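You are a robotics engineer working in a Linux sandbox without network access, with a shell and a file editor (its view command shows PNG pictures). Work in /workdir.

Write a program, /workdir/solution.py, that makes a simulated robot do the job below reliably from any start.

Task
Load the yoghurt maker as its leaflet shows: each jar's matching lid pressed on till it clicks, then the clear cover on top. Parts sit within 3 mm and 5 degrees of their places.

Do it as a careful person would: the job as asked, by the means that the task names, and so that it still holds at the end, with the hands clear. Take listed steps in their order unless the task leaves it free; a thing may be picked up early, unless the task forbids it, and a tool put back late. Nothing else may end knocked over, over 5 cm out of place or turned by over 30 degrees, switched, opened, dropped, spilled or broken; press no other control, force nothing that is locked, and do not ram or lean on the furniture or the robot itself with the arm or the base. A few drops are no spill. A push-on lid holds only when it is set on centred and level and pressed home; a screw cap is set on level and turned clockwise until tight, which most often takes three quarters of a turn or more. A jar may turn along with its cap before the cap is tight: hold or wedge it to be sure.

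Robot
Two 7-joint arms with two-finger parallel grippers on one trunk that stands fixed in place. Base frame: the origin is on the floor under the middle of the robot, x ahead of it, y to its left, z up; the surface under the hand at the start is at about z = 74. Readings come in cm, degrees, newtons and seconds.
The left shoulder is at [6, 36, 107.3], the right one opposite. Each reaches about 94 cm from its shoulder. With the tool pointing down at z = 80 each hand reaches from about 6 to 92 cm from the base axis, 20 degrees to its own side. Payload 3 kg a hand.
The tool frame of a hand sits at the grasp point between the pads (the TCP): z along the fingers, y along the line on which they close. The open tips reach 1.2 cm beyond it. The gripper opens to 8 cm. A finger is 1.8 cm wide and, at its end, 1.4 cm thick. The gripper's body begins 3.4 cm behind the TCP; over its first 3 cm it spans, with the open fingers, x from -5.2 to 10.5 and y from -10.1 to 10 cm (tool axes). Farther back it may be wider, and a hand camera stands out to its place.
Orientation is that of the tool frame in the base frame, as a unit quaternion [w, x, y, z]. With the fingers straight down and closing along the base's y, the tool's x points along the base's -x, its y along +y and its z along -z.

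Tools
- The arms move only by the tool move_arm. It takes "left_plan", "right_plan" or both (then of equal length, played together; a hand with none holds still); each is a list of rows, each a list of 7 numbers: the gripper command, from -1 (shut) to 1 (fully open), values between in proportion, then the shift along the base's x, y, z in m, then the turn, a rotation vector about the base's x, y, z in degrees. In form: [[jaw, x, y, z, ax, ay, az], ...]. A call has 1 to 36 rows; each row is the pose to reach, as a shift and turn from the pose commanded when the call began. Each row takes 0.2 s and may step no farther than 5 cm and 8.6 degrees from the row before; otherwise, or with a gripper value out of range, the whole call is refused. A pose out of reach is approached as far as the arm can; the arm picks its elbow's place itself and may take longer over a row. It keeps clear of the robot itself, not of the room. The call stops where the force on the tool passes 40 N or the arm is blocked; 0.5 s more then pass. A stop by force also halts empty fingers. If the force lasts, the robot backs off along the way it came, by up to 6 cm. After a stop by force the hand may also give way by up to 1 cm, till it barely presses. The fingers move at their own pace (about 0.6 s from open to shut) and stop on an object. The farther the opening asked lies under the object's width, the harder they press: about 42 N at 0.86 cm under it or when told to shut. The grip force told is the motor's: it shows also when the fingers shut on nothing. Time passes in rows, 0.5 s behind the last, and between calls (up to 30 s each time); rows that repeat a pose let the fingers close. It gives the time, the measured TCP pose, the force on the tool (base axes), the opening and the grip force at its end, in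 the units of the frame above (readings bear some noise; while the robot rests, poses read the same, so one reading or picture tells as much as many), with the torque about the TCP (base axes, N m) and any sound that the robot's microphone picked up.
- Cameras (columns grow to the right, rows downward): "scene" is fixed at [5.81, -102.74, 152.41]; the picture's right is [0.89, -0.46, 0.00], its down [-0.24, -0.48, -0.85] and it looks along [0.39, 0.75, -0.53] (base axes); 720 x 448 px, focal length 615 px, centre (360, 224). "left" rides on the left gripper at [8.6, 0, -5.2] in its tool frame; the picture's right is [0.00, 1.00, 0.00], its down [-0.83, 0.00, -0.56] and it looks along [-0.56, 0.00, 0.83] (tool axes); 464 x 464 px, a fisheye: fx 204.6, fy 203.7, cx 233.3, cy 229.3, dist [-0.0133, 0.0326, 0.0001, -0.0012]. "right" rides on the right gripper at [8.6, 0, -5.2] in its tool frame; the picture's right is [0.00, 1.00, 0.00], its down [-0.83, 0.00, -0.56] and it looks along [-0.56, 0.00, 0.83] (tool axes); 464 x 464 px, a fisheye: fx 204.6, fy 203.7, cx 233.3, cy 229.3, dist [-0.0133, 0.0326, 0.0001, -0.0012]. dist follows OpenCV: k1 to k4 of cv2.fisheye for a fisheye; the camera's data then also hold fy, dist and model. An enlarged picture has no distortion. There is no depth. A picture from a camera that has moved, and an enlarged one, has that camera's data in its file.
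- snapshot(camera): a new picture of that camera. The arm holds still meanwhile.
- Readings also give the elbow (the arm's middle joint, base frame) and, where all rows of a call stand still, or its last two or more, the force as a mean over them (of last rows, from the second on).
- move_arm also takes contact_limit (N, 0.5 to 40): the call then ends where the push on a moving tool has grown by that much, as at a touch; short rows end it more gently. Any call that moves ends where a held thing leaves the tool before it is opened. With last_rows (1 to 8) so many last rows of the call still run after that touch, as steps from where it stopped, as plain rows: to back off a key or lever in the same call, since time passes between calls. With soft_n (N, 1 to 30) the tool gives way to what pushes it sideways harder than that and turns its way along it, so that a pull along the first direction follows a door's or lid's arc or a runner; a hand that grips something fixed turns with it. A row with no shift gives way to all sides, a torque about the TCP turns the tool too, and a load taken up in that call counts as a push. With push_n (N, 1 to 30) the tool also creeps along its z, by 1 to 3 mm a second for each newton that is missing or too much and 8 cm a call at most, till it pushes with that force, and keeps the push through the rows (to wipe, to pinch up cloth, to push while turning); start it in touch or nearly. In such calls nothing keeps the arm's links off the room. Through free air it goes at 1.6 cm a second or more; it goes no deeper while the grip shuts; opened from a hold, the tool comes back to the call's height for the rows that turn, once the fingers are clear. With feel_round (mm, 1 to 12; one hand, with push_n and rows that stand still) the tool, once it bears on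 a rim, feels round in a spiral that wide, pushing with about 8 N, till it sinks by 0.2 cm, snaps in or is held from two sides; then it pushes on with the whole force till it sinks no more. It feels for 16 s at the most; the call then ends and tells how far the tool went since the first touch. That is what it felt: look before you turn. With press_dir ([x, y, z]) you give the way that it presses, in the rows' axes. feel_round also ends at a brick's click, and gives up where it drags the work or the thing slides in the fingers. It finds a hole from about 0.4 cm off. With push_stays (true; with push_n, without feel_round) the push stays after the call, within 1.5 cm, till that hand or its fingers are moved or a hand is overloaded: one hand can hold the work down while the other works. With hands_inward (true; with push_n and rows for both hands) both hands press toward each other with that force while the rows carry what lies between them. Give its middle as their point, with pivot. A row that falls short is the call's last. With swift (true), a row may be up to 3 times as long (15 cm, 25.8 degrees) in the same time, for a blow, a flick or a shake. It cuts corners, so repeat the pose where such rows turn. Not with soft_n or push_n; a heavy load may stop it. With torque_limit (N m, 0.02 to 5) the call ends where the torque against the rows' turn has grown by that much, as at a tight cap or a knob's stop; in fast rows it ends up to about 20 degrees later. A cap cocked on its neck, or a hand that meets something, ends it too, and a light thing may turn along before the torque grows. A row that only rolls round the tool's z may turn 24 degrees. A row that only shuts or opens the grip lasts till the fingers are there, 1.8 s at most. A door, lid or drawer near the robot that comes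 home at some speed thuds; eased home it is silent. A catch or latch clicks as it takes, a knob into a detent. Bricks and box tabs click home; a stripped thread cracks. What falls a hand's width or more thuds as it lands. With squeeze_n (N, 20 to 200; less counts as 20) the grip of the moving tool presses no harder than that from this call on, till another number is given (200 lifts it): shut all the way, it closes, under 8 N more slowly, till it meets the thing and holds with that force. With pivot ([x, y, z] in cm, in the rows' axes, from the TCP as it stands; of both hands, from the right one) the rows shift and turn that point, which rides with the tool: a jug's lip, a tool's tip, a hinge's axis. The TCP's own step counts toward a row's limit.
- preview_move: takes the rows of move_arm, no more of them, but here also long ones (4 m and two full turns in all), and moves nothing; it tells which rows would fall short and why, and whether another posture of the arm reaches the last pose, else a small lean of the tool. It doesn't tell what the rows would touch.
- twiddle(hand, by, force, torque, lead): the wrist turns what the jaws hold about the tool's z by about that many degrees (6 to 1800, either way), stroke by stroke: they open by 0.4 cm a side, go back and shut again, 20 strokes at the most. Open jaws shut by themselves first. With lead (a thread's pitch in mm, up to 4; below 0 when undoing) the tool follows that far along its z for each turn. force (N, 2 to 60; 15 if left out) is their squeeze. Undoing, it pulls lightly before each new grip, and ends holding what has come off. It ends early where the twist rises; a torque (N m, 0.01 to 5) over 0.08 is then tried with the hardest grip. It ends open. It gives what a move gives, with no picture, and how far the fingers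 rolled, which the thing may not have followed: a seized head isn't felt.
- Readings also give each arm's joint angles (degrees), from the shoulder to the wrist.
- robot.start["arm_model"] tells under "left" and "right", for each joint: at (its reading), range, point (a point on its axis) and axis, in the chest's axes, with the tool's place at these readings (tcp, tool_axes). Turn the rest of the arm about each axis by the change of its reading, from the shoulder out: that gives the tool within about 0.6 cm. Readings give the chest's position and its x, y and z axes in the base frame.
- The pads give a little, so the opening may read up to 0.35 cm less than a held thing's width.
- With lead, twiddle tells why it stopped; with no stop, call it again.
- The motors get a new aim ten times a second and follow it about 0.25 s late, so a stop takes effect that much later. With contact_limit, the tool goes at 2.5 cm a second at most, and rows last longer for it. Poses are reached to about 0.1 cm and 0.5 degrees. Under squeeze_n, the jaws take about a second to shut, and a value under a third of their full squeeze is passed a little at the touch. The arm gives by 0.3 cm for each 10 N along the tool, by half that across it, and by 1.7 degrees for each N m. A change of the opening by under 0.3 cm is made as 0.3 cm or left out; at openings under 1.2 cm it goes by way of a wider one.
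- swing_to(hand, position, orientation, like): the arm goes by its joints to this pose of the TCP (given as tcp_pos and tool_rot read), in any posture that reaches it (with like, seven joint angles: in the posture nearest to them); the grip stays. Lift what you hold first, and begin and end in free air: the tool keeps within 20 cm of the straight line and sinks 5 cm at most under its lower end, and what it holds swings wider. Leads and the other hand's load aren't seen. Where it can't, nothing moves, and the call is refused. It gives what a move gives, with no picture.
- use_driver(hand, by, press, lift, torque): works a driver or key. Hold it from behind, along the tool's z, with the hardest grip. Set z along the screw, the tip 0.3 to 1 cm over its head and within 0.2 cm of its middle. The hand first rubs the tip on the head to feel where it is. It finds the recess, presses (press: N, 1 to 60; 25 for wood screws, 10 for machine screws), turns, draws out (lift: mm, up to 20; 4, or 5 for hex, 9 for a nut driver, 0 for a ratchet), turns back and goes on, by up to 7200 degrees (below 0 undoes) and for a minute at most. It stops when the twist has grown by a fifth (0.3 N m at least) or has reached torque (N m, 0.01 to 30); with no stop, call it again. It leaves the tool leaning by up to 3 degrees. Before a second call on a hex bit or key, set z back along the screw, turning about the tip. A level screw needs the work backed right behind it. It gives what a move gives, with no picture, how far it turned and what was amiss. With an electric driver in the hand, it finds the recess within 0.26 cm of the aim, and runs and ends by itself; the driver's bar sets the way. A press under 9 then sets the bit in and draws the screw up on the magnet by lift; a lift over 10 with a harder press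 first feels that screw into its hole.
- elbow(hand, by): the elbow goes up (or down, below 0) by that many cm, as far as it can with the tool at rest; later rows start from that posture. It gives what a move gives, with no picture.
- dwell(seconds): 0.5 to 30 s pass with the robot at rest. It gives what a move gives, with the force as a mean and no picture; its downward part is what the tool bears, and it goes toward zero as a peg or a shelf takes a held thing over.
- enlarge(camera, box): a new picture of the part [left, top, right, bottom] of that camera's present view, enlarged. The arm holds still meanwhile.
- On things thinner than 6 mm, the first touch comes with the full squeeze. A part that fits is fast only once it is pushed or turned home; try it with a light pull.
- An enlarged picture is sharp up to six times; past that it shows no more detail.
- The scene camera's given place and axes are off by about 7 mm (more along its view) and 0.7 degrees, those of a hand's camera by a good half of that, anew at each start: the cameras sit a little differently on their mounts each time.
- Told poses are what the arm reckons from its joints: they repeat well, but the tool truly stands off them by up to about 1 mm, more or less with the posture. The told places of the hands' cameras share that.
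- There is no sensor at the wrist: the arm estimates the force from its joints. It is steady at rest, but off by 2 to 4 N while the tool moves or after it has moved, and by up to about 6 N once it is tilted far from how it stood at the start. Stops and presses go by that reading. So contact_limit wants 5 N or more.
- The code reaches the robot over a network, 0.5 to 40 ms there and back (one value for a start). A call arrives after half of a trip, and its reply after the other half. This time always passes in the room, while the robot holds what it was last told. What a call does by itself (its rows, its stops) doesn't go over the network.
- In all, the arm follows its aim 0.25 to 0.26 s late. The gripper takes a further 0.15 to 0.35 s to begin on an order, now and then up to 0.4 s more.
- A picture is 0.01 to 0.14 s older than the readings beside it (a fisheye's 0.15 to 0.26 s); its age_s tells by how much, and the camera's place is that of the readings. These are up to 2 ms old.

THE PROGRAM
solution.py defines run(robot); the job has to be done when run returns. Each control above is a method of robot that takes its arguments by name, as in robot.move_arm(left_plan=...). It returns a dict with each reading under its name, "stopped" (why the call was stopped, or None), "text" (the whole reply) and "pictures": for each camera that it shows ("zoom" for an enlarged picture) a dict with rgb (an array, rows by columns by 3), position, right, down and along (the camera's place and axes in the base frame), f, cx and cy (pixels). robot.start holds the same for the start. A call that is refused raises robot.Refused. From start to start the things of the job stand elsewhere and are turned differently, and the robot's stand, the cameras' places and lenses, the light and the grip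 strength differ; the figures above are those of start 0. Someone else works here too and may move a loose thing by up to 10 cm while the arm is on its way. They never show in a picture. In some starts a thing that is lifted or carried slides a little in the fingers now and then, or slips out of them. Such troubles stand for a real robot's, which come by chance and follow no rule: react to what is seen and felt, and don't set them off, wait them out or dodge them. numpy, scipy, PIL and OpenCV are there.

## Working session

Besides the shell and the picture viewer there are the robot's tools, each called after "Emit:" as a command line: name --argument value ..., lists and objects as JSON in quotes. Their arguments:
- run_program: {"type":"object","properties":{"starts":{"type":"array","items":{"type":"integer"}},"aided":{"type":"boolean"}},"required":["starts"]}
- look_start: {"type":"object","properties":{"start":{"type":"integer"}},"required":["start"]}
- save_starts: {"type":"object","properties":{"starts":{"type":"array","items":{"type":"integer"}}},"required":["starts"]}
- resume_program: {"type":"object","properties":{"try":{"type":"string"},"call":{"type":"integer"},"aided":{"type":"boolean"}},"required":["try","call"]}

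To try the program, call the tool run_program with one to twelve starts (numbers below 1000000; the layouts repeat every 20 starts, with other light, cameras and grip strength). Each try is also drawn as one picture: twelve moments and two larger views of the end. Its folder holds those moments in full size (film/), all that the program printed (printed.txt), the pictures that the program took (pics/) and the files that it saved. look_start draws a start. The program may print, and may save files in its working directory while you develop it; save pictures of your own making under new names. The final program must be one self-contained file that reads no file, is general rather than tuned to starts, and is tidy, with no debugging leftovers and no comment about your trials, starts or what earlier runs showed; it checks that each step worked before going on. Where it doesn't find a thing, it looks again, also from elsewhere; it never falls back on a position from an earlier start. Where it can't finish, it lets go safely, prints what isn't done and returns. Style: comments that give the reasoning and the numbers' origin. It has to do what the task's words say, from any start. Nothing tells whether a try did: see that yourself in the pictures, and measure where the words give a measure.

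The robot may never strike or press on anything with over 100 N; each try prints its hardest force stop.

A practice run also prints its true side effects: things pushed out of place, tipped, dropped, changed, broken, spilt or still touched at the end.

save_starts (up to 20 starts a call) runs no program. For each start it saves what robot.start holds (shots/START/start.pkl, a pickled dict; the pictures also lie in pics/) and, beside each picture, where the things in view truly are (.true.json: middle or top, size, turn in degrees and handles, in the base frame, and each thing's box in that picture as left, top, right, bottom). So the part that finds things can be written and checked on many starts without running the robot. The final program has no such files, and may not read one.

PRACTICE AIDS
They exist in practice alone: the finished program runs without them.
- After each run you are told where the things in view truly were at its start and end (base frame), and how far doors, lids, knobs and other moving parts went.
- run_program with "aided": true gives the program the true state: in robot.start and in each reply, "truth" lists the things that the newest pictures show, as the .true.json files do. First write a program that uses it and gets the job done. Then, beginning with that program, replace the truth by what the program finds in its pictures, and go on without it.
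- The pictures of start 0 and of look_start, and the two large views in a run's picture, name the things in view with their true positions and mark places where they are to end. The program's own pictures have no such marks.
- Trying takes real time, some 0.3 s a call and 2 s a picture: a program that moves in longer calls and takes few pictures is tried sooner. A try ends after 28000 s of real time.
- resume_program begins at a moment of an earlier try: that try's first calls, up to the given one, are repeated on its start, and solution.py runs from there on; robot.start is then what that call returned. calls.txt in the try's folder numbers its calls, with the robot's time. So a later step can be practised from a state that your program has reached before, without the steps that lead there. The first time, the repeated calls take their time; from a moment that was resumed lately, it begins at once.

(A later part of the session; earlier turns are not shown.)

```bash
cd /workdir && cat src/10_head.py src/20_view.py src/30_maker.py
```

```text
"""Load the yoghurt maker as its leaflet shows: jars, then lids, then the cover.

Lengths are in cm, angles in degrees, forces in newtons, all in the base frame.
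"""
from collections import Counter
from contextlib import suppress
from dataclasses import dataclass, replace
from itertools import product

import cv2
import numpy as np
from scipy.optimize import least_squares
from scipy.spatial.transform import Rotation

UP = np.array([0.0, 0.0, 1.0])
OVER = np.diag([1.0, -1.0, -1.0])       # turns a thing upside down
HANDS = ("left", "right")
COLOURS = ("white", "pink", "green")

# Sizes of the parts, measured in close-ups from calibrated hand cameras.
TABLE_Z = 74.0                  # given with the task
BOARD, BOARD_HALF = 1.2, (38.5, 17.0)   # the parts stand on this board
MAKER_HALF = (12.0, 8.3)        # the label is on the maker's -y wall
MAKER_H = 4.7                   # top of the rim, which surrounds the cover
WELL_PITCH, WELL_R = 7.5, 2.69
WELL_FLOOR, WELL_LIP = 2.2, 3.85    # the lip is where the well's chamfer ends
RIM, RIM_BEVEL = 0.7, 0.05
DECK = 4.0                      # the cover stands on this
JAR_R, JAR_H, YOGHURT_H = 2.6, 6.2, 4.4
LID_R, LID_H = 2.8, 1.3
LID_SEAT = 5.1                  # a clicked lid's lower edge over the jar's foot
COVER_HALF, COVER_H = (11.2, 7.5), 5.5
COVER_WALL, COVER_ROUND = 0.25, 0.6
KNOB_R, KNOB_TOP = 1.4, 7.8
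# The leaflet's frame lies in its sheet, in the middle of the half-size "from above" drawing.
SHEET_MIDDLE, SHEET_HALF = (-13.7, 8.65), (21.0, 15.25)
SHEET_SLOPE, DRAWING_Z = 58.5, 6.0
MIDDLE = {"jar": JAR_H / 2, "lid": LID_H / 2, "cover": 7.1, "knob": 7.1}    # the cover's is in its knob
WIDTH = {"jar": 2 * JAR_R, "lid": 2 * LID_R, "cover": 2 * KNOB_R}

CAMERA = (8.6, 0.0, -5.2)       # a hand camera's place in the tool's frame, as given


# ---------------------------------------------------------------- geometry

def unit(v):
    return v / np.maximum(np.linalg.norm(v, axis=-1, keepdims=True), 1e-9)


def turn(rotvec):
    return Rotation.from_rotvec(rotvec, degrees=True).as_matrix()


def about_z(angle):
    return turn(angle * UP)


def heading(v):
    return float(np.degrees(np.arctan2(v[1], v[0])))


def wrap(angle, period=360.0):
    return (angle + period / 2) % period - period / 2


def angle_between(a, b):
    return float(np.degrees(np.arccos(np.clip(unit(a) @ unit(b), -1, 1))))


def upright_to(axis):
    """The smallest rotation that takes the vertical to this axis."""
    side = np.cross(UP, axis)
    if np.linalg.norm(side) < 1e-6:
        side = np.array([1.0, 0.0, 0.0])
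    return turn(unit(side) * angle_between(UP, axis))


def grid(*ranges):
    return np.stack(np.meshgrid(*ranges, indexing="ij"), -1).reshape(-1, len(ranges))


@dataclass(eq=False)
class Thing:
    """A part. Its frame has the origin in the middle of its underside and z upward."""
    kind: str                   # jar, lid, cover, maker or leaflet
    pos: np.ndarray
    rot: np.ndarray
    colour: str = ""
    score: float = 0.0          # how well its outline matched the pictures

    @property
    def axis(self):
        return self.rot[:, 2]

    @property
    def lean(self):
        return angle_between(self.axis, UP)

    @property
    def middle(self):
        return self.pos + MIDDLE.get(self.kind, 0.0) * self.axis

    @property
    def name(self):
        return f"{self.colour} {self.kind}".strip()

    def at(self, local):
        return self.pos + np.asarray(local, float) @ self.rot.T

    def local(self, points):
        return (points - self.pos) @ self.rot

    def carry(self, other):
        """`other`, given in this thing's frame, in the frame that this thing is given in."""
        return replace(other, pos=self.at(other.pos), rot=self.rot @ other.rot)

    def inverse(self):
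        return replace(self, pos=-self.pos @ self.rot, rot=self.rot.T)

# ---------------------------------------------------------------- pictures

def lookup(image, uv):
    """Bilinear samples at any array of pixel places; zero outside the picture."""
    flat = np.ascontiguousarray(uv, np.float32).reshape(-1, 2)
    width = 1024                # cv2.remap takes no side longer than 32767
    padded = np.vstack([flat, np.zeros((-len(flat) % width + width, 2), np.float32)])
    out = cv2.remap(image, padded.reshape(-1, width, 2), None, cv2.INTER_LINEAR)
    return out.reshape(len(padded), -1)[:len(flat)].reshape(uv.shape[:-1] + image.shape[2:])


class Calibration:
    """A camera's errors. All its views share these arrays, so filling them in mends them all."""

    def __init__(self):
        self.mount = np.zeros(6)    # shift and rotation vector, in the camera's own axes
        self.cast = np.zeros(2)     # the tint in which it shows grey


class View:
    """A picture with its camera and, for a hand's camera, the tool's axes and opening."""

    def __init__(self, picture, calibration, tool=None, gap=8.0):
        self.pic, self.tool, self.gap = picture, tool, gap
        self.mount, self.cast = calibration.mount, calibration.cast
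        self.rgb = picture["rgb"].astype(np.float32)
        self.fisheye = picture.get("model") == "fisheye"
        self.told_axes = np.array([picture[k] for k in ("right", "down", "along")], float).T
        self._fields = {}

    def camera(self, mount=None):
        mount = self.mount if mount is None else mount
        return (np.asarray(self.pic["position"]) + self.told_axes @ mount[:3],
                self.told_axes @ turn(mount[3:]))

    @property
    def eye(self):
        return self.camera()[0]

    def project(self, points, mount=None):
        eye, axes = self.camera(mount)
        v = (points - eye.astype(points.dtype)) @ axes.astype(points.dtype)
        x, y, z = v[..., 0], v[..., 1], v[..., 2]
        if self.fisheye:
            r = np.sqrt(x * x + y * y) + 1e-6
            t = np.arctan2(r, z)
            k, t2 = [float(c) for c in self.pic["dist"]], t * t
            s = t * (1 + t2 * (k[0] + t2 * (k[1] + t2 * (k[2] + t2 * k[3])))) / r
        else:
            s = 1 / np.maximum(z, 1e-3)
        f = self.pic["f"]
        return np.stack([self.pic["cx"] + f * s * x,
                         self.pic["cy"] + self.pic.get("fy", f) * s * y], -1)

    def sees(self, points, margin=3):
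        """Which points are in the picture and not behind the hand itself."""
        uv = self.project(points)
        size = np.array(self.rgb.shape[1::-1])
        ok = (uv > margin).all(-1) & (uv < size - 1 - margin).all(-1)
        if self.fisheye:        # the lit circle ends at the picture's sides
            ok &= np.linalg.norm(uv - size / 2, axis=-1) < size[0] / 2 - 4 - margin
        if self.tool is not None:
            # Where the ray crosses the fingers' plane: are the body or a finger there?
            ray = (points - self.eye.astype(points.dtype)) @ self.tool.astype(points.dtype)
            scale = CAMERA[0] / np.maximum(-ray[..., 0], 1e-3)
            y, z = np.abs(ray[..., 1]) * scale - self.gap / 2, ray[..., 2] * scale + CAMERA[2]
            ok &= ~((scale < 1) & ((z < -2.4) | ((z < 1.8) & (y > -0.15) & (y < 2.6))))
        return ok

    def pixels_per_cm(self, point):
        return self.pic["f"] / np.linalg.norm(point - self.eye)

    def blueness(self):
        """Blue against red: 0.3 to 0.4 on the maker, about 0 on grey, less on wood.

        A ratio, so the hand's shadow doesn't change it."""
        if "blue" not in self._fields:
            rgb = cv2.GaussianBlur(self.rgb, (0, 0), 0.8) + 4
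            self._fields["blue"] = (rgb[..., 2] - rgb[..., 0]) / (rgb[..., 2] + rgb[..., 0])
        return self._fields["blue"]

    def tint(self, points):
        """log(red / green) and log(blue / green) at these points; zero for grey."""
        if "log" not in self._fields:
            self._fields["log"] = np.log(cv2.GaussianBlur(self.rgb, (0, 0), 1.0) + 3)
        log = lookup(self._fields["log"], self.project(points))
        return log[..., ::2] - log[..., 1:2] - self.cast

    def edges(self, blur=0):
        """Edge field: strength (0 to about 1) times (cos, sin) of twice the gradient's angle.

        Doubling the angle makes it blind to which side is the brighter one, and
        lets clutter that crosses an outline at random average out to zero."""
        if 0 not in self._fields:
            log = np.log(cv2.GaussianBlur(self.rgb, (0, 0), 0.7 if self.fisheye else 1.2) + 10)
            grey = log.mean(-1, keepdims=True)
            image = grey + 2.5 * (log - grey)       # shadows change grey, not hue
            gx, gy = (cv2.Sobel(image, cv2.CV_32F, i, 1 - i, scale=1 / 8) for i in (1, 0))
            field = np.stack([(gx * gx - gy * gy).mean(-1), 2 * (gx * gy).mean(-1)], -1)
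            # Measured against their surroundings, faint edges count like strong ones,
            # down to the grain of about 0.012 per pixel.
            around = cv2.GaussianBlur(np.linalg.norm(field, axis=-1), (0, 0), 2.0)
            self._fields[0] = field / (2 * (around[..., None] + 0.012 ** 2))
        if blur not in self._fields:
            self._fields[blur] = cv2.GaussianBlur(self._fields[0], (0, 0), blur)
        return self._fields[blur]


# ---------------------------------------------------------------- the maker

WELLS = grid(np.array([-1, 0, 1]) * WELL_PITCH, np.array([-0.5, 0.5]) * WELL_PITCH)


def well_floor(maker, well):
    return maker.at([*WELLS[well], WELL_FLOOR])


def find_maker(views):
    """Match a blue slab with six holes to the pictures laid flat at the deck's height."""
    step, z = 0.5, TABLE_Z + BOARD + DECK
    xs, ys = np.arange(10, 110, step), np.arange(-75, 75, step)
    plane = grid(xs, ys, [z]).reshape(len(xs), len(ys), 3)
    blue = sum(np.clip((lookup(v.blueness(), v.project(plane)) - 0.08) / 0.12, 0, 1) * v.sees(plane)
               for v in views) / np.maximum(sum(1.0 * v.sees(plane) for v in views), 1)
    span = np.arange(-16, 16.1, step)
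    best = (-1.0, None, None)
    for yaw in np.arange(-180, 0, 3.0):
        xy = grid(span, span) @ about_z(yaw)[:2, :2]
        shape = (np.abs(xy) < MAKER_HALF).all(1)
        shape &= np.linalg.norm(xy[:, None] - WELLS, axis=-1).min(1) > WELL_R - 0.4
        match = cv2.matchTemplate(blue.astype(np.float32), shape.reshape(len(span), -1).astype(np.float32),
                                  cv2.TM_CCOEFF) / (shape.sum() * (1 - shape.mean()))
        i, j = np.unravel_index(match.argmax(), match.shape)
        if match[i, j] > best[0]:
            best = (float(match[i, j]), np.array([xs[i] + 16, ys[j] + 16, TABLE_Z + BOARD]), yaw)
    # A perfect match gives 1; the leaflet's drawings of the maker give under 0.2.
    return Thing("maker", best[1], about_z(best[2]), score=best[0]) if best[0] > 0.25 else None


def maker_outline(eye, open_wells):
    """Points where blue borders on something else as seen from `eye` (maker's frame),
    and the level direction toward the blue side at each."""
    points, inward = [], []
    a = np.linspace(0, 2 * np.pi, 40, endpoint=False)
    radial = np.stack([np.cos(a), np.sin(a), 0 * a], -1)
    # A well's metal floor shows where the floor's circle and the lip's circle overlap.
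    for well in open_wells:
        for z, other in ((WELL_FLOOR, WELL_LIP), (WELL_LIP, WELL_FLOOR)):
            p = [*WELLS[well], z] + WELL_R * radial
            through = eye + (p - eye) * (other - eye[2]) / (z - eye[2])
            clear = np.linalg.norm(through[:, :2] - WELLS[well], axis=1) < WELL_R - 0.1
            points.append(p[clear])
            inward.append(radial[clear])
    # The rim's outer edge counts where its wall is turned away from the camera.
    for k, sign in grid([0, 1], [-1, 1]):
        out = sign * np.eye(3)[k]
        if eye @ out < MAKER_HALF[k] - 0.5:
            along = np.arange(2 - MAKER_HALF[1 - k], MAKER_HALF[1 - k] - 1.9, 0.5)
            points.append(out * (MAKER_HALF[k] - RIM_BEVEL) + MAKER_H * UP + along[:, None] * np.eye(3)[1 - k])
            inward.append(np.tile(-out, (len(along), 1)))
    return np.vstack(points), np.vstack(inward)


def blue_edges(view, maker, open_wells, reach, parts):
    """Search across the maker's outline, `reach` cm each way, for the step to blue."""
    local, inward = maker_outline(maker.local(view.eye), open_wells)
    world = maker.at(local)
    reach = max(2.0, reach * view.pixels_per_cm(maker.pos))
    keep = view.sees(world, margin=reach + 2) & ~hidden(parts, view.eye, world)
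    local, inward, world = local[keep], inward[keep], world[keep]
    uv = view.project(world)
    tangent = unit(view.project(maker.at(local + 0.01 * np.cross(inward, UP))) - uv)
    normal = tangent[:, ::-1] * [1, -1]
    normal *= np.sign(((view.project(maker.at(local + 0.01 * inward)) - uv) * normal).sum(1))[:, None]
    steps = np.arange(-reach - 1, reach + 1.01, 0.25)
    rays = uv[:, None] + steps[:, None] * normal[:, None]
    blue = lookup(view.blueness(), rays)
    rise = blue[:, 8:] - blue[:, :-8]
    # The ratio's step lies toward the darker side, so take the colour's own
    # steepest change within 1.5 pixels of it.
    colour = lookup(view.rgb, rays)
    change = np.linalg.norm(colour[:, 8:] - colour[:, :-8], axis=-1)
    near = np.abs(np.arange(rise.shape[1]) - rise.argmax(1)[:, None]) <= 6
    found = uv + steps[4:-4][(change * near).argmax(1)][:, None] * normal
    strong = rise.max(1) > 0.04
    return local[strong], found[strong], normal[strong], len(local)


# How far an edge is sought in each round of a fit.
NEARBY = (0.4, 0.2, 0.12)
FROM_AFAR = (1.2, 0.8, 0.5, 0.3, 0.15, 0.12)


def fit_maker(maker, views, open_wells=range(6), parts=(), mounts=(), reaches=NEARBY):
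    """Refine the maker's place and yaw. Given `mounts`, also solve for these camera
    errors and for the maker's height. The score is the share of the outline that fits."""
    start = maker

    def moved(x):
        return replace(start, pos=start.pos + x[:3] * [1, 1, bool(mounts)], rot=about_z(x[3]) @ start.rot)

    def mount_of(view, x):
        for i, mount in enumerate(mounts):
            if mount is view.mount:
                return x[4 + 6 * i:10 + 6 * i]
        return view.mount

    def misfit(x):
        guess = moved(x)
        return np.concatenate([((v.project(guess.at(p), mount_of(v, x)) - uv) * n).sum(1)
                               / v.pixels_per_cm(start.pos) for v, (p, uv, n, _) in zip(views, seen)])

    def residual(x):
        # Edges scatter by 0.03 cm, but their errors go together within a picture,
        # so the priors (mounts: 0.4 cm and 0.4 degrees as told) are weighted up.
        e = misfit(x) / scale
        height = (moved(x).pos[2] - TABLE_Z - BOARD) / 0.02 if mounts else x[2]
        prior = [x[:2] / 2, [height, x[3] / (0.2 if reaches is NEARBY else 5)], x[4:] / 0.15]
        return np.concatenate([np.sign(e) * np.sqrt(np.log1p(e * e))] + prior)

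    x = np.concatenate([np.zeros(4)] + list(mounts))
    for reach in reaches:
        scale = max(0.04, reach / 4)
        seen = [blue_edges(v, maker, open_wells, reach, parts) for v in views]
        x = least_squares(residual, x, max_nfev=12).x
        maker = moved(x)
        for i, mount in enumerate(mounts):
            mount[:] = x[4 + 6 * i:10 + 6 * i]
    return replace(maker, score=(np.abs(misfit(x)) < 0.08).sum() / max(60, sum(s[3] for s in seen)))


def face_label(maker, views):
    """Turn the maker's frame so that the pale label is on its -y wall; None if neither
    long wall was seen."""
    vote = 0.0
    for sign in (-1, 1):
        wall = maker.at(grid(np.arange(-4, 4.1), [sign * MAKER_HALF[1]], [1.8, 2.4, 3.0]))
        for view in views:
            facing = unit(view.eye - wall.mean(0)) @ (sign * maker.rot[:, 1])
            if facing > 0.15 and view.sees(wall).all():
                rim = maker.at(grid(np.arange(-4, 4.1), [sign * (MAKER_HALF[1] - 0.35)], [MAKER_H]))
                drop = np.median(lookup(view.blueness(), view.project(rim))) - np.median(
                    lookup(view.blueness(), view.project(wall)))
                vote += -sign * facing * np.clip(drop - 0.15, -0.15, 0.15)   # the label drops it by 0.3
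    if abs(vote) < 0.02:
        return None
    return maker if vote > 0 else replace(maker, rot=about_z(180) @ maker.rot)
```

```bash
cd /workdir && cat src/40_outline.py src/45_solids.py src/50_search.py
```

```text
# ---------------------------------------------------------------- outlines of loose parts

# Edges of the round parts. Circles: radius, height, and the slope of the normal of the
# face that they bound (0 a wall, 90 a top, -90 an underside); a circle shows where that
# face or the wall does. Walls: radius and the heights between which their silhouette
# shows. Last comes each edge's weight.
CIRCLES = {
    "jar": [(2.6, 1.98, 0, 1.0), (2.6, 3.8, 0, 1.0),            # the coloured band
            (2.36, 4.38, 90, 1.0), (2.36, 0.3, -90, 0.7),       # the yoghurt
            (2.6, 0.05, -90, 0.5), (2.35, 6.03, 90, 0.5)],      # the glass
    "seated jar": [(2.6, 3.8, 0, 1.0), (2.36, 4.38, 90, 1.0), (2.35, 6.03, 90, 0.5)],
    "lid": [(2.7, 1.3, 90, 0.6), (2.8, 1.2, 45, 0.6), (2.8, 0.0, -90, 1.0)],
    "mouth": [(2.5, 0.0, -90, 1.0)],                            # a lid's
    "knob": [(1.3, 7.8, 90, 1.0), (1.4, 6.75, 0, 0.4), (1.4, 5.48, 0, 1.0)],
}
WALLS = {
    "jar": [(2.6, 1.98, 3.8, 1.5), (2.36, 0.3, 1.2, 1.0)],
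    "seated jar": [(2.6, 2.5, 3.8, 1.5)],
    "lid": [(2.8, 0.0, 1.2, 1.0)],
    "knob": [(1.4, 6.8, 7.6, 0.5)],
}
CIRCLES["cover"], WALLS["cover"] = CIRCLES["knob"], WALLS["knob"]
# Flat things. Rectangles: middle, half sizes, height. Discs: middle and radius.
RECTANGLES = {
    "board": [((0, 0), BOARD_HALF, BOARD)],
    "leaflet": [((0, 0), np.divide(MAKER_HALF, 2), 0), (SHEET_MIDDLE, SHEET_HALF, 0)],
}
DISCS = {"board": [], "leaflet": [(well / 2, LID_R / 2) for well in WELLS]}


def flat_outline(kind):
    points, tangents = [], []
    for middle, half, z in RECTANGLES[kind]:
        for k, sign, s in grid([0, 1], [-1, 1], np.linspace(-0.9, 0.9, 14)):
            out, along = np.eye(3)[int(k)], np.eye(3)[1 - int(k)]
            points.append([*middle, z] + (sign * out + s * along) * [*half, 0])
            tangents.append(along)
    for middle, radius in DISCS[kind]:
        for rot in map(about_z, range(0, 360, 30)):
            points.append([*middle, 0] + radius * rot[:, 0])
            tangents.append(rot[:, 1])
    return np.float32(points), np.float32(tangents)


def outline(kind, pos, rot, eye, spacing):
    """Edge points, tangents and weights (poses x points) of a part seen from `eye`."""
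    if kind in RECTANGLES:
        points, tangents = (a @ rot.transpose(0, 2, 1) for a in flat_outline(kind))
        return pos[:, None] + points, tangents, np.ones(points.shape[:2], np.float32)
    axis, offset = rot[:, None, :, 2], (eye - pos)[:, None].astype(np.float32)
    height = (offset * axis).sum(-1)
    radial = offset - height[..., None] * axis
    away = np.linalg.norm(radial, axis=-1) + 1e-6
    front = unit(radial + 1e-4 * rot[:, None, :, 0])
    side = np.cross(axis, front)
    points, tangents, weights = [], [], []
    for radius, z, slope, weight in CIRCLES[kind]:
        a = np.linspace(0, 2 * np.pi, int(2 * np.pi * radius / spacing), endpoint=False, dtype=np.float32)[:, None]
        points.append(z * axis + radius * (np.cos(a) * front + np.sin(a) * side))
        tangents.append(np.cos(a) * side - np.sin(a) * front)
        outward, slope = np.cos(a.T) * away - radius, np.radians(slope)
        weights.append(weight * ((outward > 0) | (np.cos(slope) * outward + np.sin(slope) * (height - z) > 0)))
    for radius, low, high, weight in WALLS.get(kind, []):
        cos = np.minimum(radius / away, 1)[..., None]
        z = np.arange(low + spacing / 2, high, spacing, dtype=np.float32)[:, None]
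        for sign in (-1, 1):
            points.append(z * axis + radius * (cos * front + sign * np.sqrt(1 - cos * cos) * side))
            tangents.append(0 * z + axis)
            weights.append(weight * (away > radius + 0 * z.T))
    if kind == "cover":
        # A wall seen from within shows its inner foot and its rounded top; from without, its outer foot.
        for k, sign in grid([0, 1], [-1, 1]).tolist():
            out, along = sign * rot[:, None, :, k], rot[:, None, :, 1 - k]
            ahead = COVER_HALF[k] - COVER_ROUND - (offset * out).sum(-1)
            within, dip = ahead > -COVER_ROUND, np.arctan2(height - COVER_H + COVER_ROUND, ahead)[..., None]
            top = COVER_ROUND * (1 - np.sin(dip)), COVER_H - COVER_ROUND * (1 - np.cos(dip))
            s = np.arange(1.5 - COVER_HALF[1 - k], COVER_HALF[1 - k] - 1.4, 2 * spacing, dtype=np.float32)[:, None]
            for inset, z, shows in ((COVER_WALL, 0.0, within), (*top, within), (0.0, 0.0, ~within)):
                points.append((COVER_HALF[k] - inset) * out + s * along + z * axis)
                tangents.append(0 * s + along)
                weights.append(0.4 * shows + 0 * s.T)
    return pos[:, None] + np.concatenate(points, 1), np.concatenate(tangents, 1), np.concatenate(weights, 1)


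def match(kind, pos, rot, views, blur=0.0, spacing=0.4):
    """For each pose the mean edge strength (up to 1) along the part's outline.

    `blur` (cm) widens the edges, for searching with coarse steps."""
    if len(pos) > 1000:         # small batches stay in the processor's cache
        return np.concatenate([match(kind, pos[i:i + 1000], rot[i:i + 1000], views, blur, spacing)
                               for i in range(0, len(pos), 1000)])
    pos, rot = pos.astype(np.float32), rot.astype(np.float32)
    total, count, full = np.zeros((3, len(pos)))
    for view in views:
        points, tangents, weights = outline(kind, pos, rot, view.eye, spacing)
        full = np.maximum(full, weights.sum(1))
        weights = weights * view.sees(points)
        uv = view.project(points)
        du, dv = np.moveaxis(view.project(points + np.float32(0.05) * tangents) - uv, -1, 0)
        pixels = blur * view.pixels_per_cm(pos.mean(0))
        field = lookup(view.edges(2.0 ** round(np.log2(pixels)) if pixels > 0.7 else 0), uv)
        along = (field[..., 0] * (dv * dv - du * du) - field[..., 1] * 2 * du * dv) / (du * du + dv * dv + 1e-9)
        total += (weights * along).sum(1)
        count += weights.sum(1)
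    # Clutter can fit in a single view, so what few of the views see is marked down.
    return total / np.maximum(count, 0.8 * min(len(views), 3) * full + 1e-6)


def refine(thing, views, shift, lean, frame=np.eye(3), rounds=10, tries=120):
    """Climb to the best matching pose near that of `thing` (cross-entropy search).

    `shift` (cm) and `lean` (degrees) give the doubt along and about the axes of `frame`;
    a zero holds that freedom fixed. The part turns about its middle."""
    rng = np.random.default_rng(0)
    doubt = np.concatenate([np.broadcast_to(shift, 3), np.broadcast_to(lean, 3)]).astype(float)
    middle = thing.local(thing.middle)

    def poses(x):
        rot = turn(x[:, 3:] @ frame.T) @ thing.rot
        return thing.middle + x[:, :3] @ frame.T - rot @ middle, rot

    mean, spread = np.zeros(6), np.diag(doubt)
    for _ in range(rounds):
        x = mean + rng.standard_normal((tries, len(spread))) @ spread
        width = np.sqrt((spread[:, :3] ** 2).sum(0).max())
        score = match(thing.kind, *poses(x), views, blur=0.4 * width)
        score -= 0.002 * ((x / np.maximum(doubt, 1e-6)) ** 2).sum(1)     # settles what the edges leave open
        best = x[np.argsort(-score)[:tries // 8]]
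        spread = np.linalg.qr(np.vstack([(best - best.mean(0)) / np.sqrt(len(best)), 0.45 * spread]), mode="r")
        mean = best.mean(0)
    pos, rot = poses(mean[None])
    return replace(thing, pos=pos[0], rot=rot[0], score=float(match(thing.kind, pos, rot, views)[0]))


# ---------------------------------------------------------------- solids

# Upright prisms in each thing's frame: middle, half sizes, rounding, bottom and top.
SOLIDS = {
    "jar": [((0, 0), (0, 0), JAR_R, 0, JAR_H)],
    "lid": [((0, 0), (0, 0), LID_R, 0, LID_H)],
    "cover": [((0, 0), COVER_HALF, 0, 0, COVER_H), ((0, 0), (0, 0), KNOB_R, 0, KNOB_TOP)],
    "maker": [((0, 0), MAKER_HALF, 0, 0, DECK)] + [
        (side * np.subtract(MAKER_HALF, RIM / 2), np.where(side, RIM / 2, MAKER_HALF), 0, 0, MAKER_H)
        for side in np.vstack([np.eye(2), -np.eye(2)])],
    "board": [((0, 0), BOARD_HALF, 0, -5, BOARD), ((0, 0), (200, 200), 0, -50, 0)],     # and the table
    "leaflet": [(SHEET_MIDDLE, SHEET_HALF, 0.5, -20, 0.2)],
}
NESTING = {("jar", "maker"): DECK - WELL_FLOOR, ("lid", "jar"): JAR_H - LID_SEAT}     # these are hollow


def distance(thing, points):
    """How far the points are outside the thing; below zero inside it."""
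    local, nearest = thing.local(points), np.inf
    for middle, half, rounding, bottom, top in SOLIDS[thing.kind]:
        x, y = (np.abs(local[..., k] - middle[k]) - half[k] for k in (0, 1))
        side = np.hypot(np.maximum(x, 0), np.maximum(y, 0)) + np.minimum(np.maximum(x, y), 0) - rounding
        end = np.maximum(bottom - local[..., 2], local[..., 2] - top)
        nearest = np.minimum(nearest, np.hypot(np.maximum(side, 0), np.maximum(end, 0))
                             + np.minimum(np.maximum(side, end), 0))
    return nearest


def overlap(kind, middles, things):
    """How deep a jar or lid with its middle at these places would at least cut into other things."""
    half = min(MIDDLE[kind], WIDTH[kind] / 2)
    return np.max([half - NESTING.get((kind, t.kind), 0) - distance(t, middles) for t in things], 0, initial=0)


def hidden(things, eye, points):
    """Which points lie behind one of the things, or nearly so, as seen from `eye`."""
    rays = points + unit(eye - points) * np.arange(0.5, 20, 0.7)[:, None, None]
    behind = np.zeros(len(points), bool)
    for thing in things:
        behind |= (distance(thing, rays) < 0.3).any(0)
    return behind


# ---------------------------------------------------------------- finding things

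def shows(colour, tint):
    """Pink parts have tints from (0.4, 0.1) up, green ones from (-0.15, -0.45) down.
    The wood, at about (0.3, -0.4), and bluish greens are in no class."""
    red, blue = tint[..., 0], tint[..., 1]
    if colour == "white":
        return np.hypot(red, blue) < 0.24
    if colour == "pink":
        return (red > 0.22) & (blue > -0.1)
    if colour == "green":
        return (red < 0.0) & (blue < -0.22) & (blue < red + 0.08)
    return blue - red > 0.3


def coloured(colour, points, views):
    """Which points have that colour in most of the views that see them."""
    seen = np.array([v.sees(points) for v in views])
    votes = np.array([shows(colour, v.tint(points)) for v in views]) & seen
    return 2 * votes.sum(0) > seen.sum(0)


def learn_casts(maker, views):
    """Take each camera's colour cast from the wells' grey metal floors."""
    floors = np.array([well_floor(maker, well) for well in range(6)])
    for view in views:
        same = [v for v in views if v.cast is view.cast]
        view.cast += np.median(np.vstack([v.tint(floors[v.sees(floors)]) for v in same]), 0)


def search(kind, middles, rots, views, count, blur=0.25):
    """The best few poses, 2.5 cm or more apart, of all these places and turns."""
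    if not len(middles):
        return []
    lift = MIDDLE.get(kind, 0.0)
    scores = np.array([match(kind, middles - lift * rot[:, 2], np.tile(rot, (len(middles), 1, 1)), views, blur, 1.0)
                       for rot in rots])
    best, found = scores.max(0), []
    while len(found) < count and best.max() > 0:
        i = best.argmax()
        rot = rots[scores[:, i].argmax()]
        found.append(Thing(kind, middles[i] - lift * rot[:, 2], rot, score=best[i]))
        best[np.linalg.norm(middles - middles[i], axis=1) < 2.5] = 0
    return found


def area(middle, half, step):
    return middle + grid(np.arange(-half[0], half[0] + 0.01, step), np.arange(-half[1], half[1] + 0.01, step), [0])


def best_of(things, least):
    best = max(things, key=lambda t: t.score, default=None)
    return best if best is not None and best.score > least else None


def find_board(maker, views):
    middles = area(maker.pos - [6, 0, BOARD], (14, 16), 2.0)
    rough = search("board", middles, [about_z(a) for a in range(-120, -59, 4)], views, 3, blur=1.0)
    return best_of([refine(t, views, [1.5, 1.5, 0], [0, 0, 3], tries=64) for t in rough], 0.15)


def find_leaflet(maker, views):
    middles = area(maker.pos * [1, 1, 0] + [25, 0, TABLE_Z + DRAWING_Z], (18, 40), 0.7)
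    middles = middles[coloured("blue", middles, views) & (distance(maker, middles) > 2)]
    rots = [about_z(a) @ turn([SHEET_SLOPE, 0, 0]) for a in range(-130, -49, 5)]
    rough = search("leaflet", middles, rots, views, 3)
    return best_of([refine(t, views, [0.5, 0.5, 0.2], [1, 1, 3], tries=64) for t in rough], 0.3)


def read_leaflet(leaflet, views):
    """The colour that belongs in each well, or None. The drawing has the label's wall
    at its lower side, as the leaflet's other pictures show."""
    discs = leaflet.at(np.column_stack([WELLS / 2, np.zeros(6)]))
    has = np.array([coloured(colour, discs, views) for colour in COLOURS])
    return [COLOURS[i] for i in has.argmax(0)] if (has.sum(0) == 1).all() else None


def find_cover(maker, board, views):
    """The glass hardly shows, so look for the blue knob and then for the walls round it:
    first level on the board, then higher up and leaning, as after a fall."""
    ground = on_ground(board.at(area(0 * UP, np.add(BOARD_HALF, 14), 0.5)), board)
    for heights, lean in (([0.0], 0), (np.arange(-0.8, 10, 0.8), 12)):
        middles = np.vstack([ground + (MIDDLE["cover"] + z) * UP for z in heights])
        middles = middles[coloured("blue", middles, views) & (distance(maker, middles) > 4)]
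        rots = [turn([x, y, 0]) @ about_z(a) for x, y in np.unique(lean * grid([-1, 0, 1], [-1, 0, 1]), axis=0)
                for a in range(0, 180, 5)]
        knobs = [refine(t, views, [0.3, 0.3, lean / 40], 0, rounds=6, tries=64).middle
                 for t in search("knob", middles, [np.eye(3)], views, 4)]
        cover = best_of([refine(t, views, [0.2, 0.2, lean / 60], [lean / 2, lean / 2, 3], rounds=14)
                         for t in search("cover", np.array(knobs), rots, views, 2)], LEAST_SHARE * USUAL_SCORE["cover"])
        if cover:
            return cover
    return None


def on_ground(points, board):
    """The points dropped onto the board or the table."""
    over = (np.abs(board.local(points)[..., :2]) < BOARD_HALF).all(-1, keepdims=True)
    return points * [1, 1, 0] + (TABLE_Z + BOARD * over) * UP


def right_side_up(lid, views):
    """A lid's outline is the same from both sides, but for the inner edge of its mouth."""
    def mouth(t):
        return sum(match("mouth", t.pos[None], t.rot[None], [v], 0.04)[0] - 0.18   # 0.45 against 0.05
                   for v in views if t.local(v.eye)[2] < 0)

    return max(lid, replace(lid, pos=lid.at(LID_H * UP), rot=lid.rot @ OVER), key=mouth)


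def hunt(kind, middles, views, board, others):
    """The best pose of a round part that lies any way up near one of these places.

    Many guesses climb at once; the worse ones drop out as the edges get sharper."""
    def rate(middles, rots, blur, spacing):
        axis, rise = rots[..., 2], rots[:, 2, 2:]
        lowest = middles - MIDDLE[kind] * np.sign(rise) * axis - WIDTH[kind] / 2 * unit(UP - rise * axis)
        sunk = np.maximum(-distance(board, lowest), overlap(kind, middles, others))
        return match(kind, middles - MIDDLE[kind] * axis, rots, views, blur, spacing) - 0.6 * np.maximum(sunk - 0.4, 0) ** 2

    if not len(middles):
        return None
    rng = np.random.default_rng(0)
    ways = np.array([about_z(a) @ turn([0, lean, 0]) for lean, step in ((0, 360), (40, 60), (85, 30), (150, 120))
                     for a in range(0, 360, step)])
    middles, rots = np.repeat(middles, len(ways), 0), np.tile(ways, (len(middles), 1, 1))
    score = rate(middles, rots, 0.45, 1.4)
    for keep, step, rounds in ((600, 0.4, 8), (200, 0.25, 14), (60, 0.15, 24), (16, 0.06, 30)):
        best = np.argsort(-score)[:keep]
        middles, rots, score = middles[best], rots[best], np.full(len(best), -1.0)
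        if keep == 60:      # the parts look much the same upside down
            middles, score = np.tile(middles, (2, 1)), np.tile(score, 2)
            rots = np.vstack([rots, rots @ OVER])
        for i in range(rounds):
            jitter = step * (i > 0) * rng.standard_normal((2, len(score), 3))
            new, turned = middles + jitter[0], turn(25 * jitter[1]) @ rots
            trial = rate(new, turned, 0.7 * step, 0.8)
            better = trial > score
            middles[better], rots[better], score[better] = new[better], turned[better], trial[better]
    middle, rot = middles[score.argmax()], rots[score.argmax()]
    if kind == "lid" and rot[2, 2] < 0:     # only a close look tells whether it is upside down
        rot = rot @ OVER
    part = refine(Thing(kind, middle - MIDDLE[kind] * rot[:, 2], rot), views, 0.1, 2, tries=64)
    return replace(part, score=rate(part.middle[None], part.rot[None], 0, 0.4)[0])


# In whole pictures: what a part scores as a rule, and the shares of that from which it is taken
# for the part at once, and for want of a better one. Other things reach 0.65 of it.
USUAL_SCORE = {"jar": 0.62, "white jar": 0.54, "lid": 0.8, "cover": 0.6}
CLEAR_SHARE, LEAST_SHARE = 0.72, 0.5
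# In close-ups the true pose scores 0.5 to 0.75, and a place without the part 0.27 at most.
SEEN, SURE = 0.33, 0.56


def merit(part):
    return part.score / USUAL_SCORE.get(part.name, USUAL_SCORE[part.kind])


def fit_standing(thing, views, shift):
    """Fit only the place on the level, and the cover's yaw."""
    return refine(thing, views, [shift, shift, 0], [0, 0, 5 * shift * (thing.kind == "cover")], rounds=7, tries=64)


def find_parts(missing, known, board, views, share):
    """Look for jars and lids, given as (kind, colour), where no known thing is."""
    missing, found = list(missing), []

    def places(kind, colour, middles):
        middles = middles[overlap(kind, middles, known + found) < 0.6]
        return middles[coloured(colour, middles, views)]

    def claim(parts, share):
        """One kind can pass for the other at a lower score, so the best matches get their room first."""
        for part in sorted(parts, key=merit, reverse=True):
            if (merit(part) > share and (part.kind, part.colour) in missing
                    and len(places(part.kind, part.colour, part.middle[None]))):
                missing.remove((part.kind, part.colour))
                found.append(part)

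    # Most parts stand level on the board or beside it.
    ground = on_ground(board.at(area(0 * UP, np.add(BOARD_HALF, 14), 0.6)), board)
    claim([replace(fit_standing(t, views, 0.3), colour=colour) for kind, colour in sorted(set(missing))
           for t in search(kind, places(kind, colour, ground + MIDDLE[kind] * UP), [np.eye(3)], views, 3)],
          CLEAR_SHARE)

    # The rest is tipped over, or lies on top of the maker, the cover or another part.
    ground = on_ground(board.at(area(0 * UP, np.add(BOARD_HALF, 18), 1.1)), board)
    above = np.vstack([ground + z * UP for z in np.arange(4.2, 12.1, 1.3)])
    above = above[np.min([distance(t, above - 3 * UP) for t in known + found if t.kind != "leaflet"], 0) < 0.5]
    for kind, colour in sorted(missing, reverse=True):
        parts = [hunt(kind, places(kind, colour, middles), views, board, known + found)
                 for middles in (ground + (2.9 if kind == "jar" else 1.5) * UP, above)]
        claim([replace(part, colour=colour) for part in parts if part], share)
    return found
```

```bash
cd /workdir && cat src/60_arm.py src/70_plan.py
```

```text
# ---------------------------------------------------------------- the arms

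DOWN = np.diag([-1.0, 1.0, -1.0])       # fingers down, camera toward the robot
OPEN = 8.0
TOUCH = 8.0                             # twice the force reading's error while the arm moves
LEAST_BEND, MOST_ROLL = -33.0, 164.0    # the ends of the last two joints, as the arm's model gives them
FULL_STRETCH, EASY_STRETCH = 70.5, 67.0  # shoulder to wrist; the two links add up to 71.9


class Setback(Exception):
    """A step didn't work. The job looks at the table again and goes on from what it sees."""


def pointing(yaw, tilt=0.0, roll=0.0):
    """A tool orientation; a positive tilt swings the fingers away from the camera's side."""
    return Rotation.from_euler("ZYX", [yaw, -tilt, roll], degrees=True).as_matrix() @ DOWN


def yaw_of(rot):
    return heading(np.cross(rot[:, 1], UP))


def rotvec(rot):
    return Rotation.from_matrix(rot).as_rotvec(degrees=True)


class Arm:
    """One arm with its gripper and camera. Both arms share `readings`, the newest reply."""

    def __init__(self, robot, side, readings):
        self.robot, self.side, self.readings = robot, side, readings
        self.sign = 1 if side == "left" else -1
        self.jaw = OPEN
        self.clicks = 0             # heard during this arm's moves
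        self.calibration = Calibration()
        self.first_pose = self.tool
        self.first_view = View(robot.start["pictures"][side], self.calibration, self.rot)
        model = robot.start["arm_model"][side]
        self.shoulder = np.add(robot.start["chest position"], model["point"][0])
        self.parking = self.shoulder + [42, 2 * self.sign, 8]       # with the elbow over the shoulder
        self.mid_roll = self.sign * float(np.mean(model["range"][6]))   # the arms mirror each other
        wrist = np.subtract(model["point"][5], model["tcp"])
        self.wrist_back = abs(wrist @ model["axis"][6])
        self.wrist_aside = np.sqrt(wrist @ wrist - self.wrist_back ** 2)
        links = np.diff(np.array(model["point"])[[1, 3, 4]], axis=0)
        self.links = np.linalg.norm(links, axis=1)                  # upper arm and forearm
        self.crank = abs(wrap(angle_between(links[1], model["axis"][4]), 180))      # the elbow is offset
        self.mishaps = []           # tool poses at which something went wrong

    @property
    def pos(self):
        return np.array(self.readings[f"{self.side}_tcp_pos"], float)

    @property
    def rot(self):
        return Rotation.from_quat(np.roll(self.readings[f"{self.side}_tool_rot"], -1)).as_matrix()

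    @property
    def tool(self):
        return Thing("tool", self.pos, self.rot)

    @property
    def gap(self):
        return self.readings[f"{self.side}_finger_gap"]

    def posture(self, pos, rot):
        """For tool poses: the wrist's centre, its distance from the shoulder, and the last
        joint's angle. Toward full stretch the wrist's offset points at the shoulder."""
        x, z = rot[..., 0], rot[..., 2]
        back = pos - self.wrist_back * z
        inward = self.shoulder - back
        inward = unit(inward - (inward * z).sum(-1, keepdims=True) * z)
        wrist = back + self.wrist_aside * inward
        roll = np.degrees(np.arctan2((np.cross(x, inward) * z).sum(-1), (x * inward).sum(-1)))
        return wrist, np.linalg.norm(wrist - self.shoulder, axis=-1), self.mid_roll + wrap(roll - self.mid_roll)

    def bend(self, wrist, rot):
        """The sixth joint's angle with the elbow straight up: how far the hand hangs from the forearm."""
        reach, (upper, fore) = wrist - self.shoulder, self.links
        far, z = np.linalg.norm(reach, axis=-1), rot[..., 2]
        forearm = np.arcsin(-reach[..., 2] / far) + np.arccos(
            np.clip((far ** 2 + fore ** 2 - upper ** 2) / (2 * far * fore), -1, 1))
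        return np.degrees(np.arctan2(-z[..., 2], (z * unit(reach * [1, 1, 0])).sum(-1)) - forearm) - self.crank

    def way(self, start, end, shares):
        """Poses along the straight line, turning the way round that the last joint allows."""
        angles = []
        for pos, rot in (start, end):
            yaw, pitch, roll = Rotation.from_matrix(rot @ DOWN).as_euler("ZYX", degrees=True)
            middle = heading(pos - self.shoulder) + self.mid_roll
            angles.append(np.array([middle + wrap(yaw - middle), -pitch, roll]))
        return [(start[0] + s * (end[0] - start[0]), pointing(*(angles[0] + s * (angles[1] - angles[0]))))
                for s in shares]

    def rows(self, poses, origin):
        return {f"{self.side}_plan": [[float(v) for v in (self.jaw / 4 - 1, *(pos - origin[0]) / 100,
                                                          *rotvec(rot @ origin[1].T))] for pos, rot in poses]}

    def follow(self, poses, **options):
        """Play the poses as rows, 36 to a call. Rows count from the commanded pose, which in
        free air is within 0.1 cm of the measured one."""
        origin = self.pos, self.rot
        for i in range(0, len(poses), 36):
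            reply = self.robot.move_arm(**self.rows(poses[i:i + 36], origin), **options)
            self.readings.update(reply)
            self.clicks += any(sound in reply["text"].partition("heard")[2] for sound in ("snap", "click"))
            origin = poses[i:i + 36][-1]
            if reply["stopped"]:
                break
        return reply

    def can_pass(self, poses):
        """Ask the robot whether the arm gets through these poses, one after the other."""
        poses = [(self.pos, self.rot)] + list(poses)
        path = [p for a, b in zip(poses, poses[1:]) for p in self.way(a, b, (1 / 3, 2 / 3, 1))]
        try:
            return "would fall short" not in self.robot.preview_move(**self.rows(path, poses[0]))["text"]
        except self.robot.Refused:
            return False

    def move(self, pos, rot=None):
        """Go through free air with a soft start and stop, and come to rest for a picture."""
        start, end = (self.pos, self.rot), (np.asarray(pos, float), self.rot if rot is None else rot)
        rots = np.array([r for _, r in self.way(start, end, np.linspace(0, 1, 9))])
        swing = 8 * np.linalg.norm(rotvec(rots[1:] @ rots[:-1].transpose(0, 2, 1)), axis=1).max()
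        # The middle rows are 1.5 times the mean; a row may take 5 cm and 8.6 degrees.
        count = int(1.5 * max(np.linalg.norm(end[0] - start[0]) / 4.5, swing / 8.0)) + 1
        s = np.arange(1, count + 1) / count
        reply = self.follow(self.way(start, end, [*(s * s * (3 - 2 * s)), 1, 1]))
        if reply["stopped"]:
            raise Setback(reply["stopped"])
        if np.linalg.norm(self.pos - end[0]) > 1.5:
            raise Setback(f"the {self.side} hand can't get where it should")

    def creep(self, shift, step, limit):
        """Go straight in short rows until the push has grown by `limit`."""
        count = int(np.linalg.norm(shift) / step) + 1
        return self.follow([(self.pos + shift * (i + 1) / count, self.rot) for i in range(count)],
                           contact_limit=limit)

    def sink(self, pos, rot):
        """Go down to hover over the work, ready to stop at anything that was overlooked."""
        if self.creep(pos - self.pos, 0.5, TOUCH)["stopped"]:
            raise Setback(f"the {self.side} hand was stopped on its way down")
        self.move(pos, rot)         # takes out the joints' play
        if np.linalg.norm(self.pos - pos) > 0.3:
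            raise Setback(f"the {self.side} hand falls short of its aim")

    def set_jaw(self, opening):
        self.jaw = min(opening, OPEN)
        self.follow([(self.pos, self.rot)] * 3)

    def look(self, at=None, span=None):
        """The whole picture, or a close-up that is `span` cm wide at the point `at`."""
        if at is None:
            picture = self.robot.snapshot(camera=self.side)["pictures"][self.side]
        else:       # the camera rides with the tool, so its first view tells where the point shows
            point, size = self.first_pose.at(self.tool.local(at)), len(self.first_view.rgb)
            half = np.clip(span / 2 * self.first_view.pixels_per_cm(point), size / 12, size / 3)
            middle = np.clip(self.first_view.project(point), half, size - half)
            box = [int(v) for v in (*(middle - half), *(middle + half))]
            picture = self.robot.enlarge(camera=self.side, box=box)["pictures"]["zoom"]
        return View(picture, self.calibration, self.rot, self.gap)

    def swing(self, pos, rot):
        """Go by the joints into the posture that has the elbow straight up."""
        q, (wrist, _, roll) = self.readings[f"{self.side}_joint angles"], self.posture(pos, rot)
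        like = [-self.sign * heading(wrist - self.shoulder), q[1], 0.0, q[3], 0.0, q[5], self.sign * float(roll)]
        self.readings.update(self.robot.swing_to(
            hand=self.side, position=pos.tolist(), like=like,
            orientation=np.roll(Rotation.from_matrix(rot).as_quat(), 1).tolist()))

    def untwist(self):
        """Rows let the first and third joints drift against each other, which in time swings
        the elbow far out to the side. Undo that where the hand is, in free air."""
        q = self.readings[f"{self.side}_joint angles"]
        if abs(q[2]) > 15 and abs(q[1]) > 8:    # with the upper arm upright it does no harm
            with suppress(self.robot.Refused):
                self.swing(self.pos, self.rot)

    def aim_camera(self, eye, yaw, tilt):
        """Bring the camera to `eye`, or as near as the arm gets with ease."""
        middle = heading(eye - self.shoulder) + self.mid_roll
        rot = pointing(middle + np.clip(wrap(yaw - middle), 35 - MOST_ROLL, MOST_ROLL - 35), tilt)
        pos = eye - rot @ CAMERA
        for _ in range(4):
            stretch = self.posture(pos, rot)[1]
            pos = pos + unit((self.shoulder - pos) * [1, 1, 0]) * (stretch - np.clip(stretch, 30, EASY_STRETCH))
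        self.untwist()
        if self.can_pass([(pos, rot)]):
            self.move(pos, rot)

    def park(self):
        """Out of the other arm's way."""
        if np.linalg.norm(self.pos - self.parking) < 2:
            return
        if self.can_pass([(self.parking, DOWN)]):
            self.move(self.parking, DOWN)
            self.untwist()
        else:
            self.swing(self.parking, DOWN)


# ---------------------------------------------------------------- planning grips

TIP, FINGER_HALF = 1.2, 0.9                         # as given
# At these heights of the TCP a held part passes 3 cm over the lidded jars.
CARRY_Z = {kind: TABLE_Z + BOARD + z for kind, z in (("jar", 16.0), ("lid", 14.0), ("cover", 18.7))}
REGRIP_COST = 12.0


def aloft(part):
    """Whether a part is in or on something other than the board or the table."""
    return part.middle[2] > TABLE_Z + BOARD + max(MIDDLE[part.kind], WIDTH[part.kind] / 2) + 1.2


def opening_for(part):
    """The fingers pass a part at 0.65 cm a side, or at 0.4 cm among the jars in the maker."""
    return WIDTH[part.kind] + (0.8 if aloft(part) and part.kind != "cover" else 1.3)


def hand_shape(opening):
    """Points on the fingers, and on the body, its side box and the camera (tool's frame)."""
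    half = opening / 2
    finger = np.vstack([grid([-FINGER_HALF, 0, FINGER_HALF], [half, half + 1.4], [TIP]),
                        grid([-1, 1], [half, half + 1.9], [-1.0]), grid([-1, 1], [half + 2.7], [-2.6])])
    camera = [(x, y, z) for x, z in ((5.0, -7.0), (7.6, -5.9), (9.6, -4.5), (11.0, -6.5)) for y in (-1.3, 1.3)]
    body = np.vstack([grid([-2.1, 0, 2.1], np.linspace(-10.1, 10.1, 13), [-3.4]),
                      grid([-3.2, 3.2], np.linspace(-10.1, 10.1, 9), [-6.4, -10.0]),
                      grid([-2.8, -5.2], [-1.5, 1.5], [-5.3, -9.0]), camera])
    return np.vstack([finger, finger * [1, -1, 1]]), body


def fingertip(rot):
    """The place on the fingers' ends (tool's frame) that is lowest at this orientation."""
    return np.array([-FINGER_HALF * np.clip(2 * rot[2, 0] * np.sign(-rot[2, 2]), -1, 1), 0, TIP])


def grip(kind, tilt, shallow):
    """The tool's pose in a part's frame, gripping across it, tilted about the closing line."""
    rot = pointing(0, tilt)
    cos, sin = -rot[2, 2], abs(rot[2, 0])
    if kind == "jar":
        # Near the end that faces the hand, and no deeper than leaves 0.5 cm to the hand's body.
        # In a shallow grip, for want of room, the fingertips pass its axis by just 0.5 cm.
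        up = 1.1 * np.clip(2.5 * cos, -1, 1)
        back = max(shallow * (TIP - 0.5), (JAR_H / 2 - abs(up)) * abs(cos) + JAR_R * sin - 2.9)
        return (JAR_H / 2 + up) * UP - back * rot[:, 2], rot
    # Lid and knob are low: the fingers' lowest edge stays 0.3 cm over what they stand on.
    tip = fingertip(rot)
    z = 0.3 + (FINGER_HALF - abs(tip[0])) * sin
    z = COVER_H + z if kind == "cover" else z if cos > 0 else LID_H - z
    return z * UP - rot @ tip, rot


def raised(pos, kind):
    return np.where(UP > 0, np.maximum(CARRY_Z[kind], pos + 3), pos)


def crowding(room, least, ample):
    return np.where(room < least, np.inf, 3 * np.maximum((ample - room) / (ample - least), 0) ** 2)


def likeness(tool, pos, rot):
    """1 for poses straight over or under the tool's, fading within 5 cm and 30 degrees."""
    aside = np.linalg.norm((pos - tool.pos)[:, :2], axis=1)
    return np.exp(-(aside / 5) ** 2 - (np.linalg.norm(rotvec(rot @ tool.rot.T), axis=1) / 30) ** 2)


class Grips:
    """All the ways to have a hand on a part at one place, rated for each arm.

    `cost` is indexed by arm, by hold (what stays the same while the part is carried)
    and by spin (what a round part leaves free at each place)."""

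    def __init__(self, part, arms, others):
        self.part, spins = part, np.array([about_z(a) for a in range(0, 360, 10)])
        if part.kind == "cover":
            frame, tilts = part.rot, range(-40, 41, 5)
        else:
            frame, tilts = upright_to(part.axis) @ about_z(heading(part.axis)), range(-180, 180, 5)
        local = [grip(part.kind, tilt, shallow) for tilt in tilts for shallow in range(1 + (part.kind == "jar"))]
        shape = (-1, 1) if part.kind == "cover" else (-1, len(spins))
        self.pos = np.array([part.pos + frame @ spins @ pos for pos, _ in local]).reshape(*shape, 3)
        self.rot = np.array([frame @ spins @ rot for _, rot in local]).reshape(*shape, 3, 3)
        self.cost = np.full((len(arms), *self.pos.shape[:2]), np.inf)
        # The hand comes straight down, so its closing line has to be about level.
        usable = (self.rot[..., 2, 2] < -0.48) & (np.abs(self.rot[..., 2, 1]) < 0.2)
        pos, rot = self.pos[usable], self.rot[usable]
        cost = 8 * (1 + rot[:, 2, 2]) + 100 * rot[:, 2, 1] ** 2
        if part.kind == "lid" and part.lean < 1:    # it hides its jar from a camera that is right over it
            cost += np.maximum(7.5 - np.linalg.norm((rot @ CAMERA)[:, :2], axis=1), 0)
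        fingers, body = (pos[:, None] + points @ rot.transpose(0, 2, 1) for points in hand_shape(opening_for(part)))
        cost += crowding(distance(part, body).min(1), 0.2, 0.3)
        for thing in others:
            if distance(thing, part.middle) < 16:
                cost += crowding(distance(thing, fingers).min(1), 0.1, 0.3 if thing.kind == "board" else 0.8)
                cost += crowding(distance(thing, body).min(1), 0.4, 1.8)
        for i, arm in enumerate(arms):
            wrist, stretch, roll = arm.posture(pos, rot)
            stretch = np.maximum(stretch, arm.posture(raised(pos, part.kind), rot)[1])
            joints = np.stack([wrist, pos - arm.wrist_back * rot[..., 2]])      # housings, 6.5 cm in radius
            self.cost[i, usable] = (
                cost + (roll / 110) ** 2 + crowding(MOST_ROLL - np.abs(roll - arm.mid_roll), 12, 30)
                + crowding(arm.bend(wrist, rot) - LEAST_BEND, 10, 40)
                + sum(5 * likeness(mishap, pos, rot) for mishap in arm.mishaps)
                + crowding(FULL_STRETCH - stretch, 0, 4.5) + crowding(stretch, 24, 34)
                + crowding(np.linalg.norm((pos - arms[1 - i].parking)[:, :2], axis=1), 15, 24)
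                + crowding(np.min([distance(t, joints) for t in others], (0, 1)), 7.5, 10))
        if part.kind == "jar":
            self.cost[:, 1::2] += 2.5       # the shallow holds

    def pose(self, arm, hold):
        spin = self.cost[arm, hold].argmin()
        return self.pos[hold, spin], self.rot[hold, spin]


@dataclass(eq=False)
class Carry:
    """One arm takes `part` at the tool pose `pick` and leaves it as `goal` at the pose `put`."""
    arm: Arm
    part: Thing
    goal: Thing
    pick: tuple
    put: tuple
    cost: float

    def waypoints(self):
        over_pick, over_put = ((raised(pos, self.part.kind), rot) for pos, rot in (self.pick, self.put))
        return [over_pick, self.pick, over_pick, over_put, self.put]


def plan_carries(part, goal, stops, arms, others):
    """The first carries of the cheapest ways to the goal, the best one first.

    Where no single hold serves at both ends, as for a tipped jar or a part that only
    the other arm reaches, the way leads over one or two of the `stops`."""
    places = [Grips(t, arms, others) for t in [part, goal] + stops]
    holds = np.array([p.cost.min(2) for p in places])
    hop = (holds[:, None] + holds).min((2, 3)) + REGRIP_COST
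    onward = np.where(np.arange(len(places)) == 1, 0.0, np.inf)
    for _ in range(2):
        onward[2:] = (hop + onward).min(1)[2:]
    total = holds[0] + holds + onward[:, None, None]
    carries = []
    for best in np.argsort(total, axis=None)[:25]:
        place, i, hold = np.unravel_index(best, total.shape)
        if np.isinf(total[place, i, hold]):
            break
        carries.append(Carry(arms[i], part, places[place].part, places[0].pose(i, hold),
                             places[place].pose(i, hold), total[place, i, hold]))
    return carries


def free_stops(part, board, others):
    """Poses in which the part could wait on the board: at a few roomy spots,
    standing and, if it is tipped now, lying in eight directions."""
    spots = on_ground(board.at(area(0 * UP, np.subtract(BOARD_HALF, 6), 1.5)), board)
    room = np.min([distance(t, spots + 0.5 * UP) for t in others if t is not board], 0)
    worth = np.where(room > 4.5, np.minimum(room, 11) - np.abs(spots[:, 1]) / 10 - spots[:, 0] / 10, -np.inf)
    stops = []
    for _ in range(3):
        if np.isinf(worth.max()):
            break
        spot = spots[worth.argmax()]
        worth[np.linalg.norm(spots - spot, axis=1) < 12] = -np.inf
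        stops.append(replace(part, pos=spot, rot=np.eye(3)))
        for yaw in range(0, 360, 45) if part.lean > 40 else ():
            rot = about_z(yaw) @ turn([0, 90, 0])
            stops.append(replace(part, pos=spot + WIDTH[part.kind] / 2 * UP - MIDDLE[part.kind] * rot[:, 2], rot=rot))
    return stops
```

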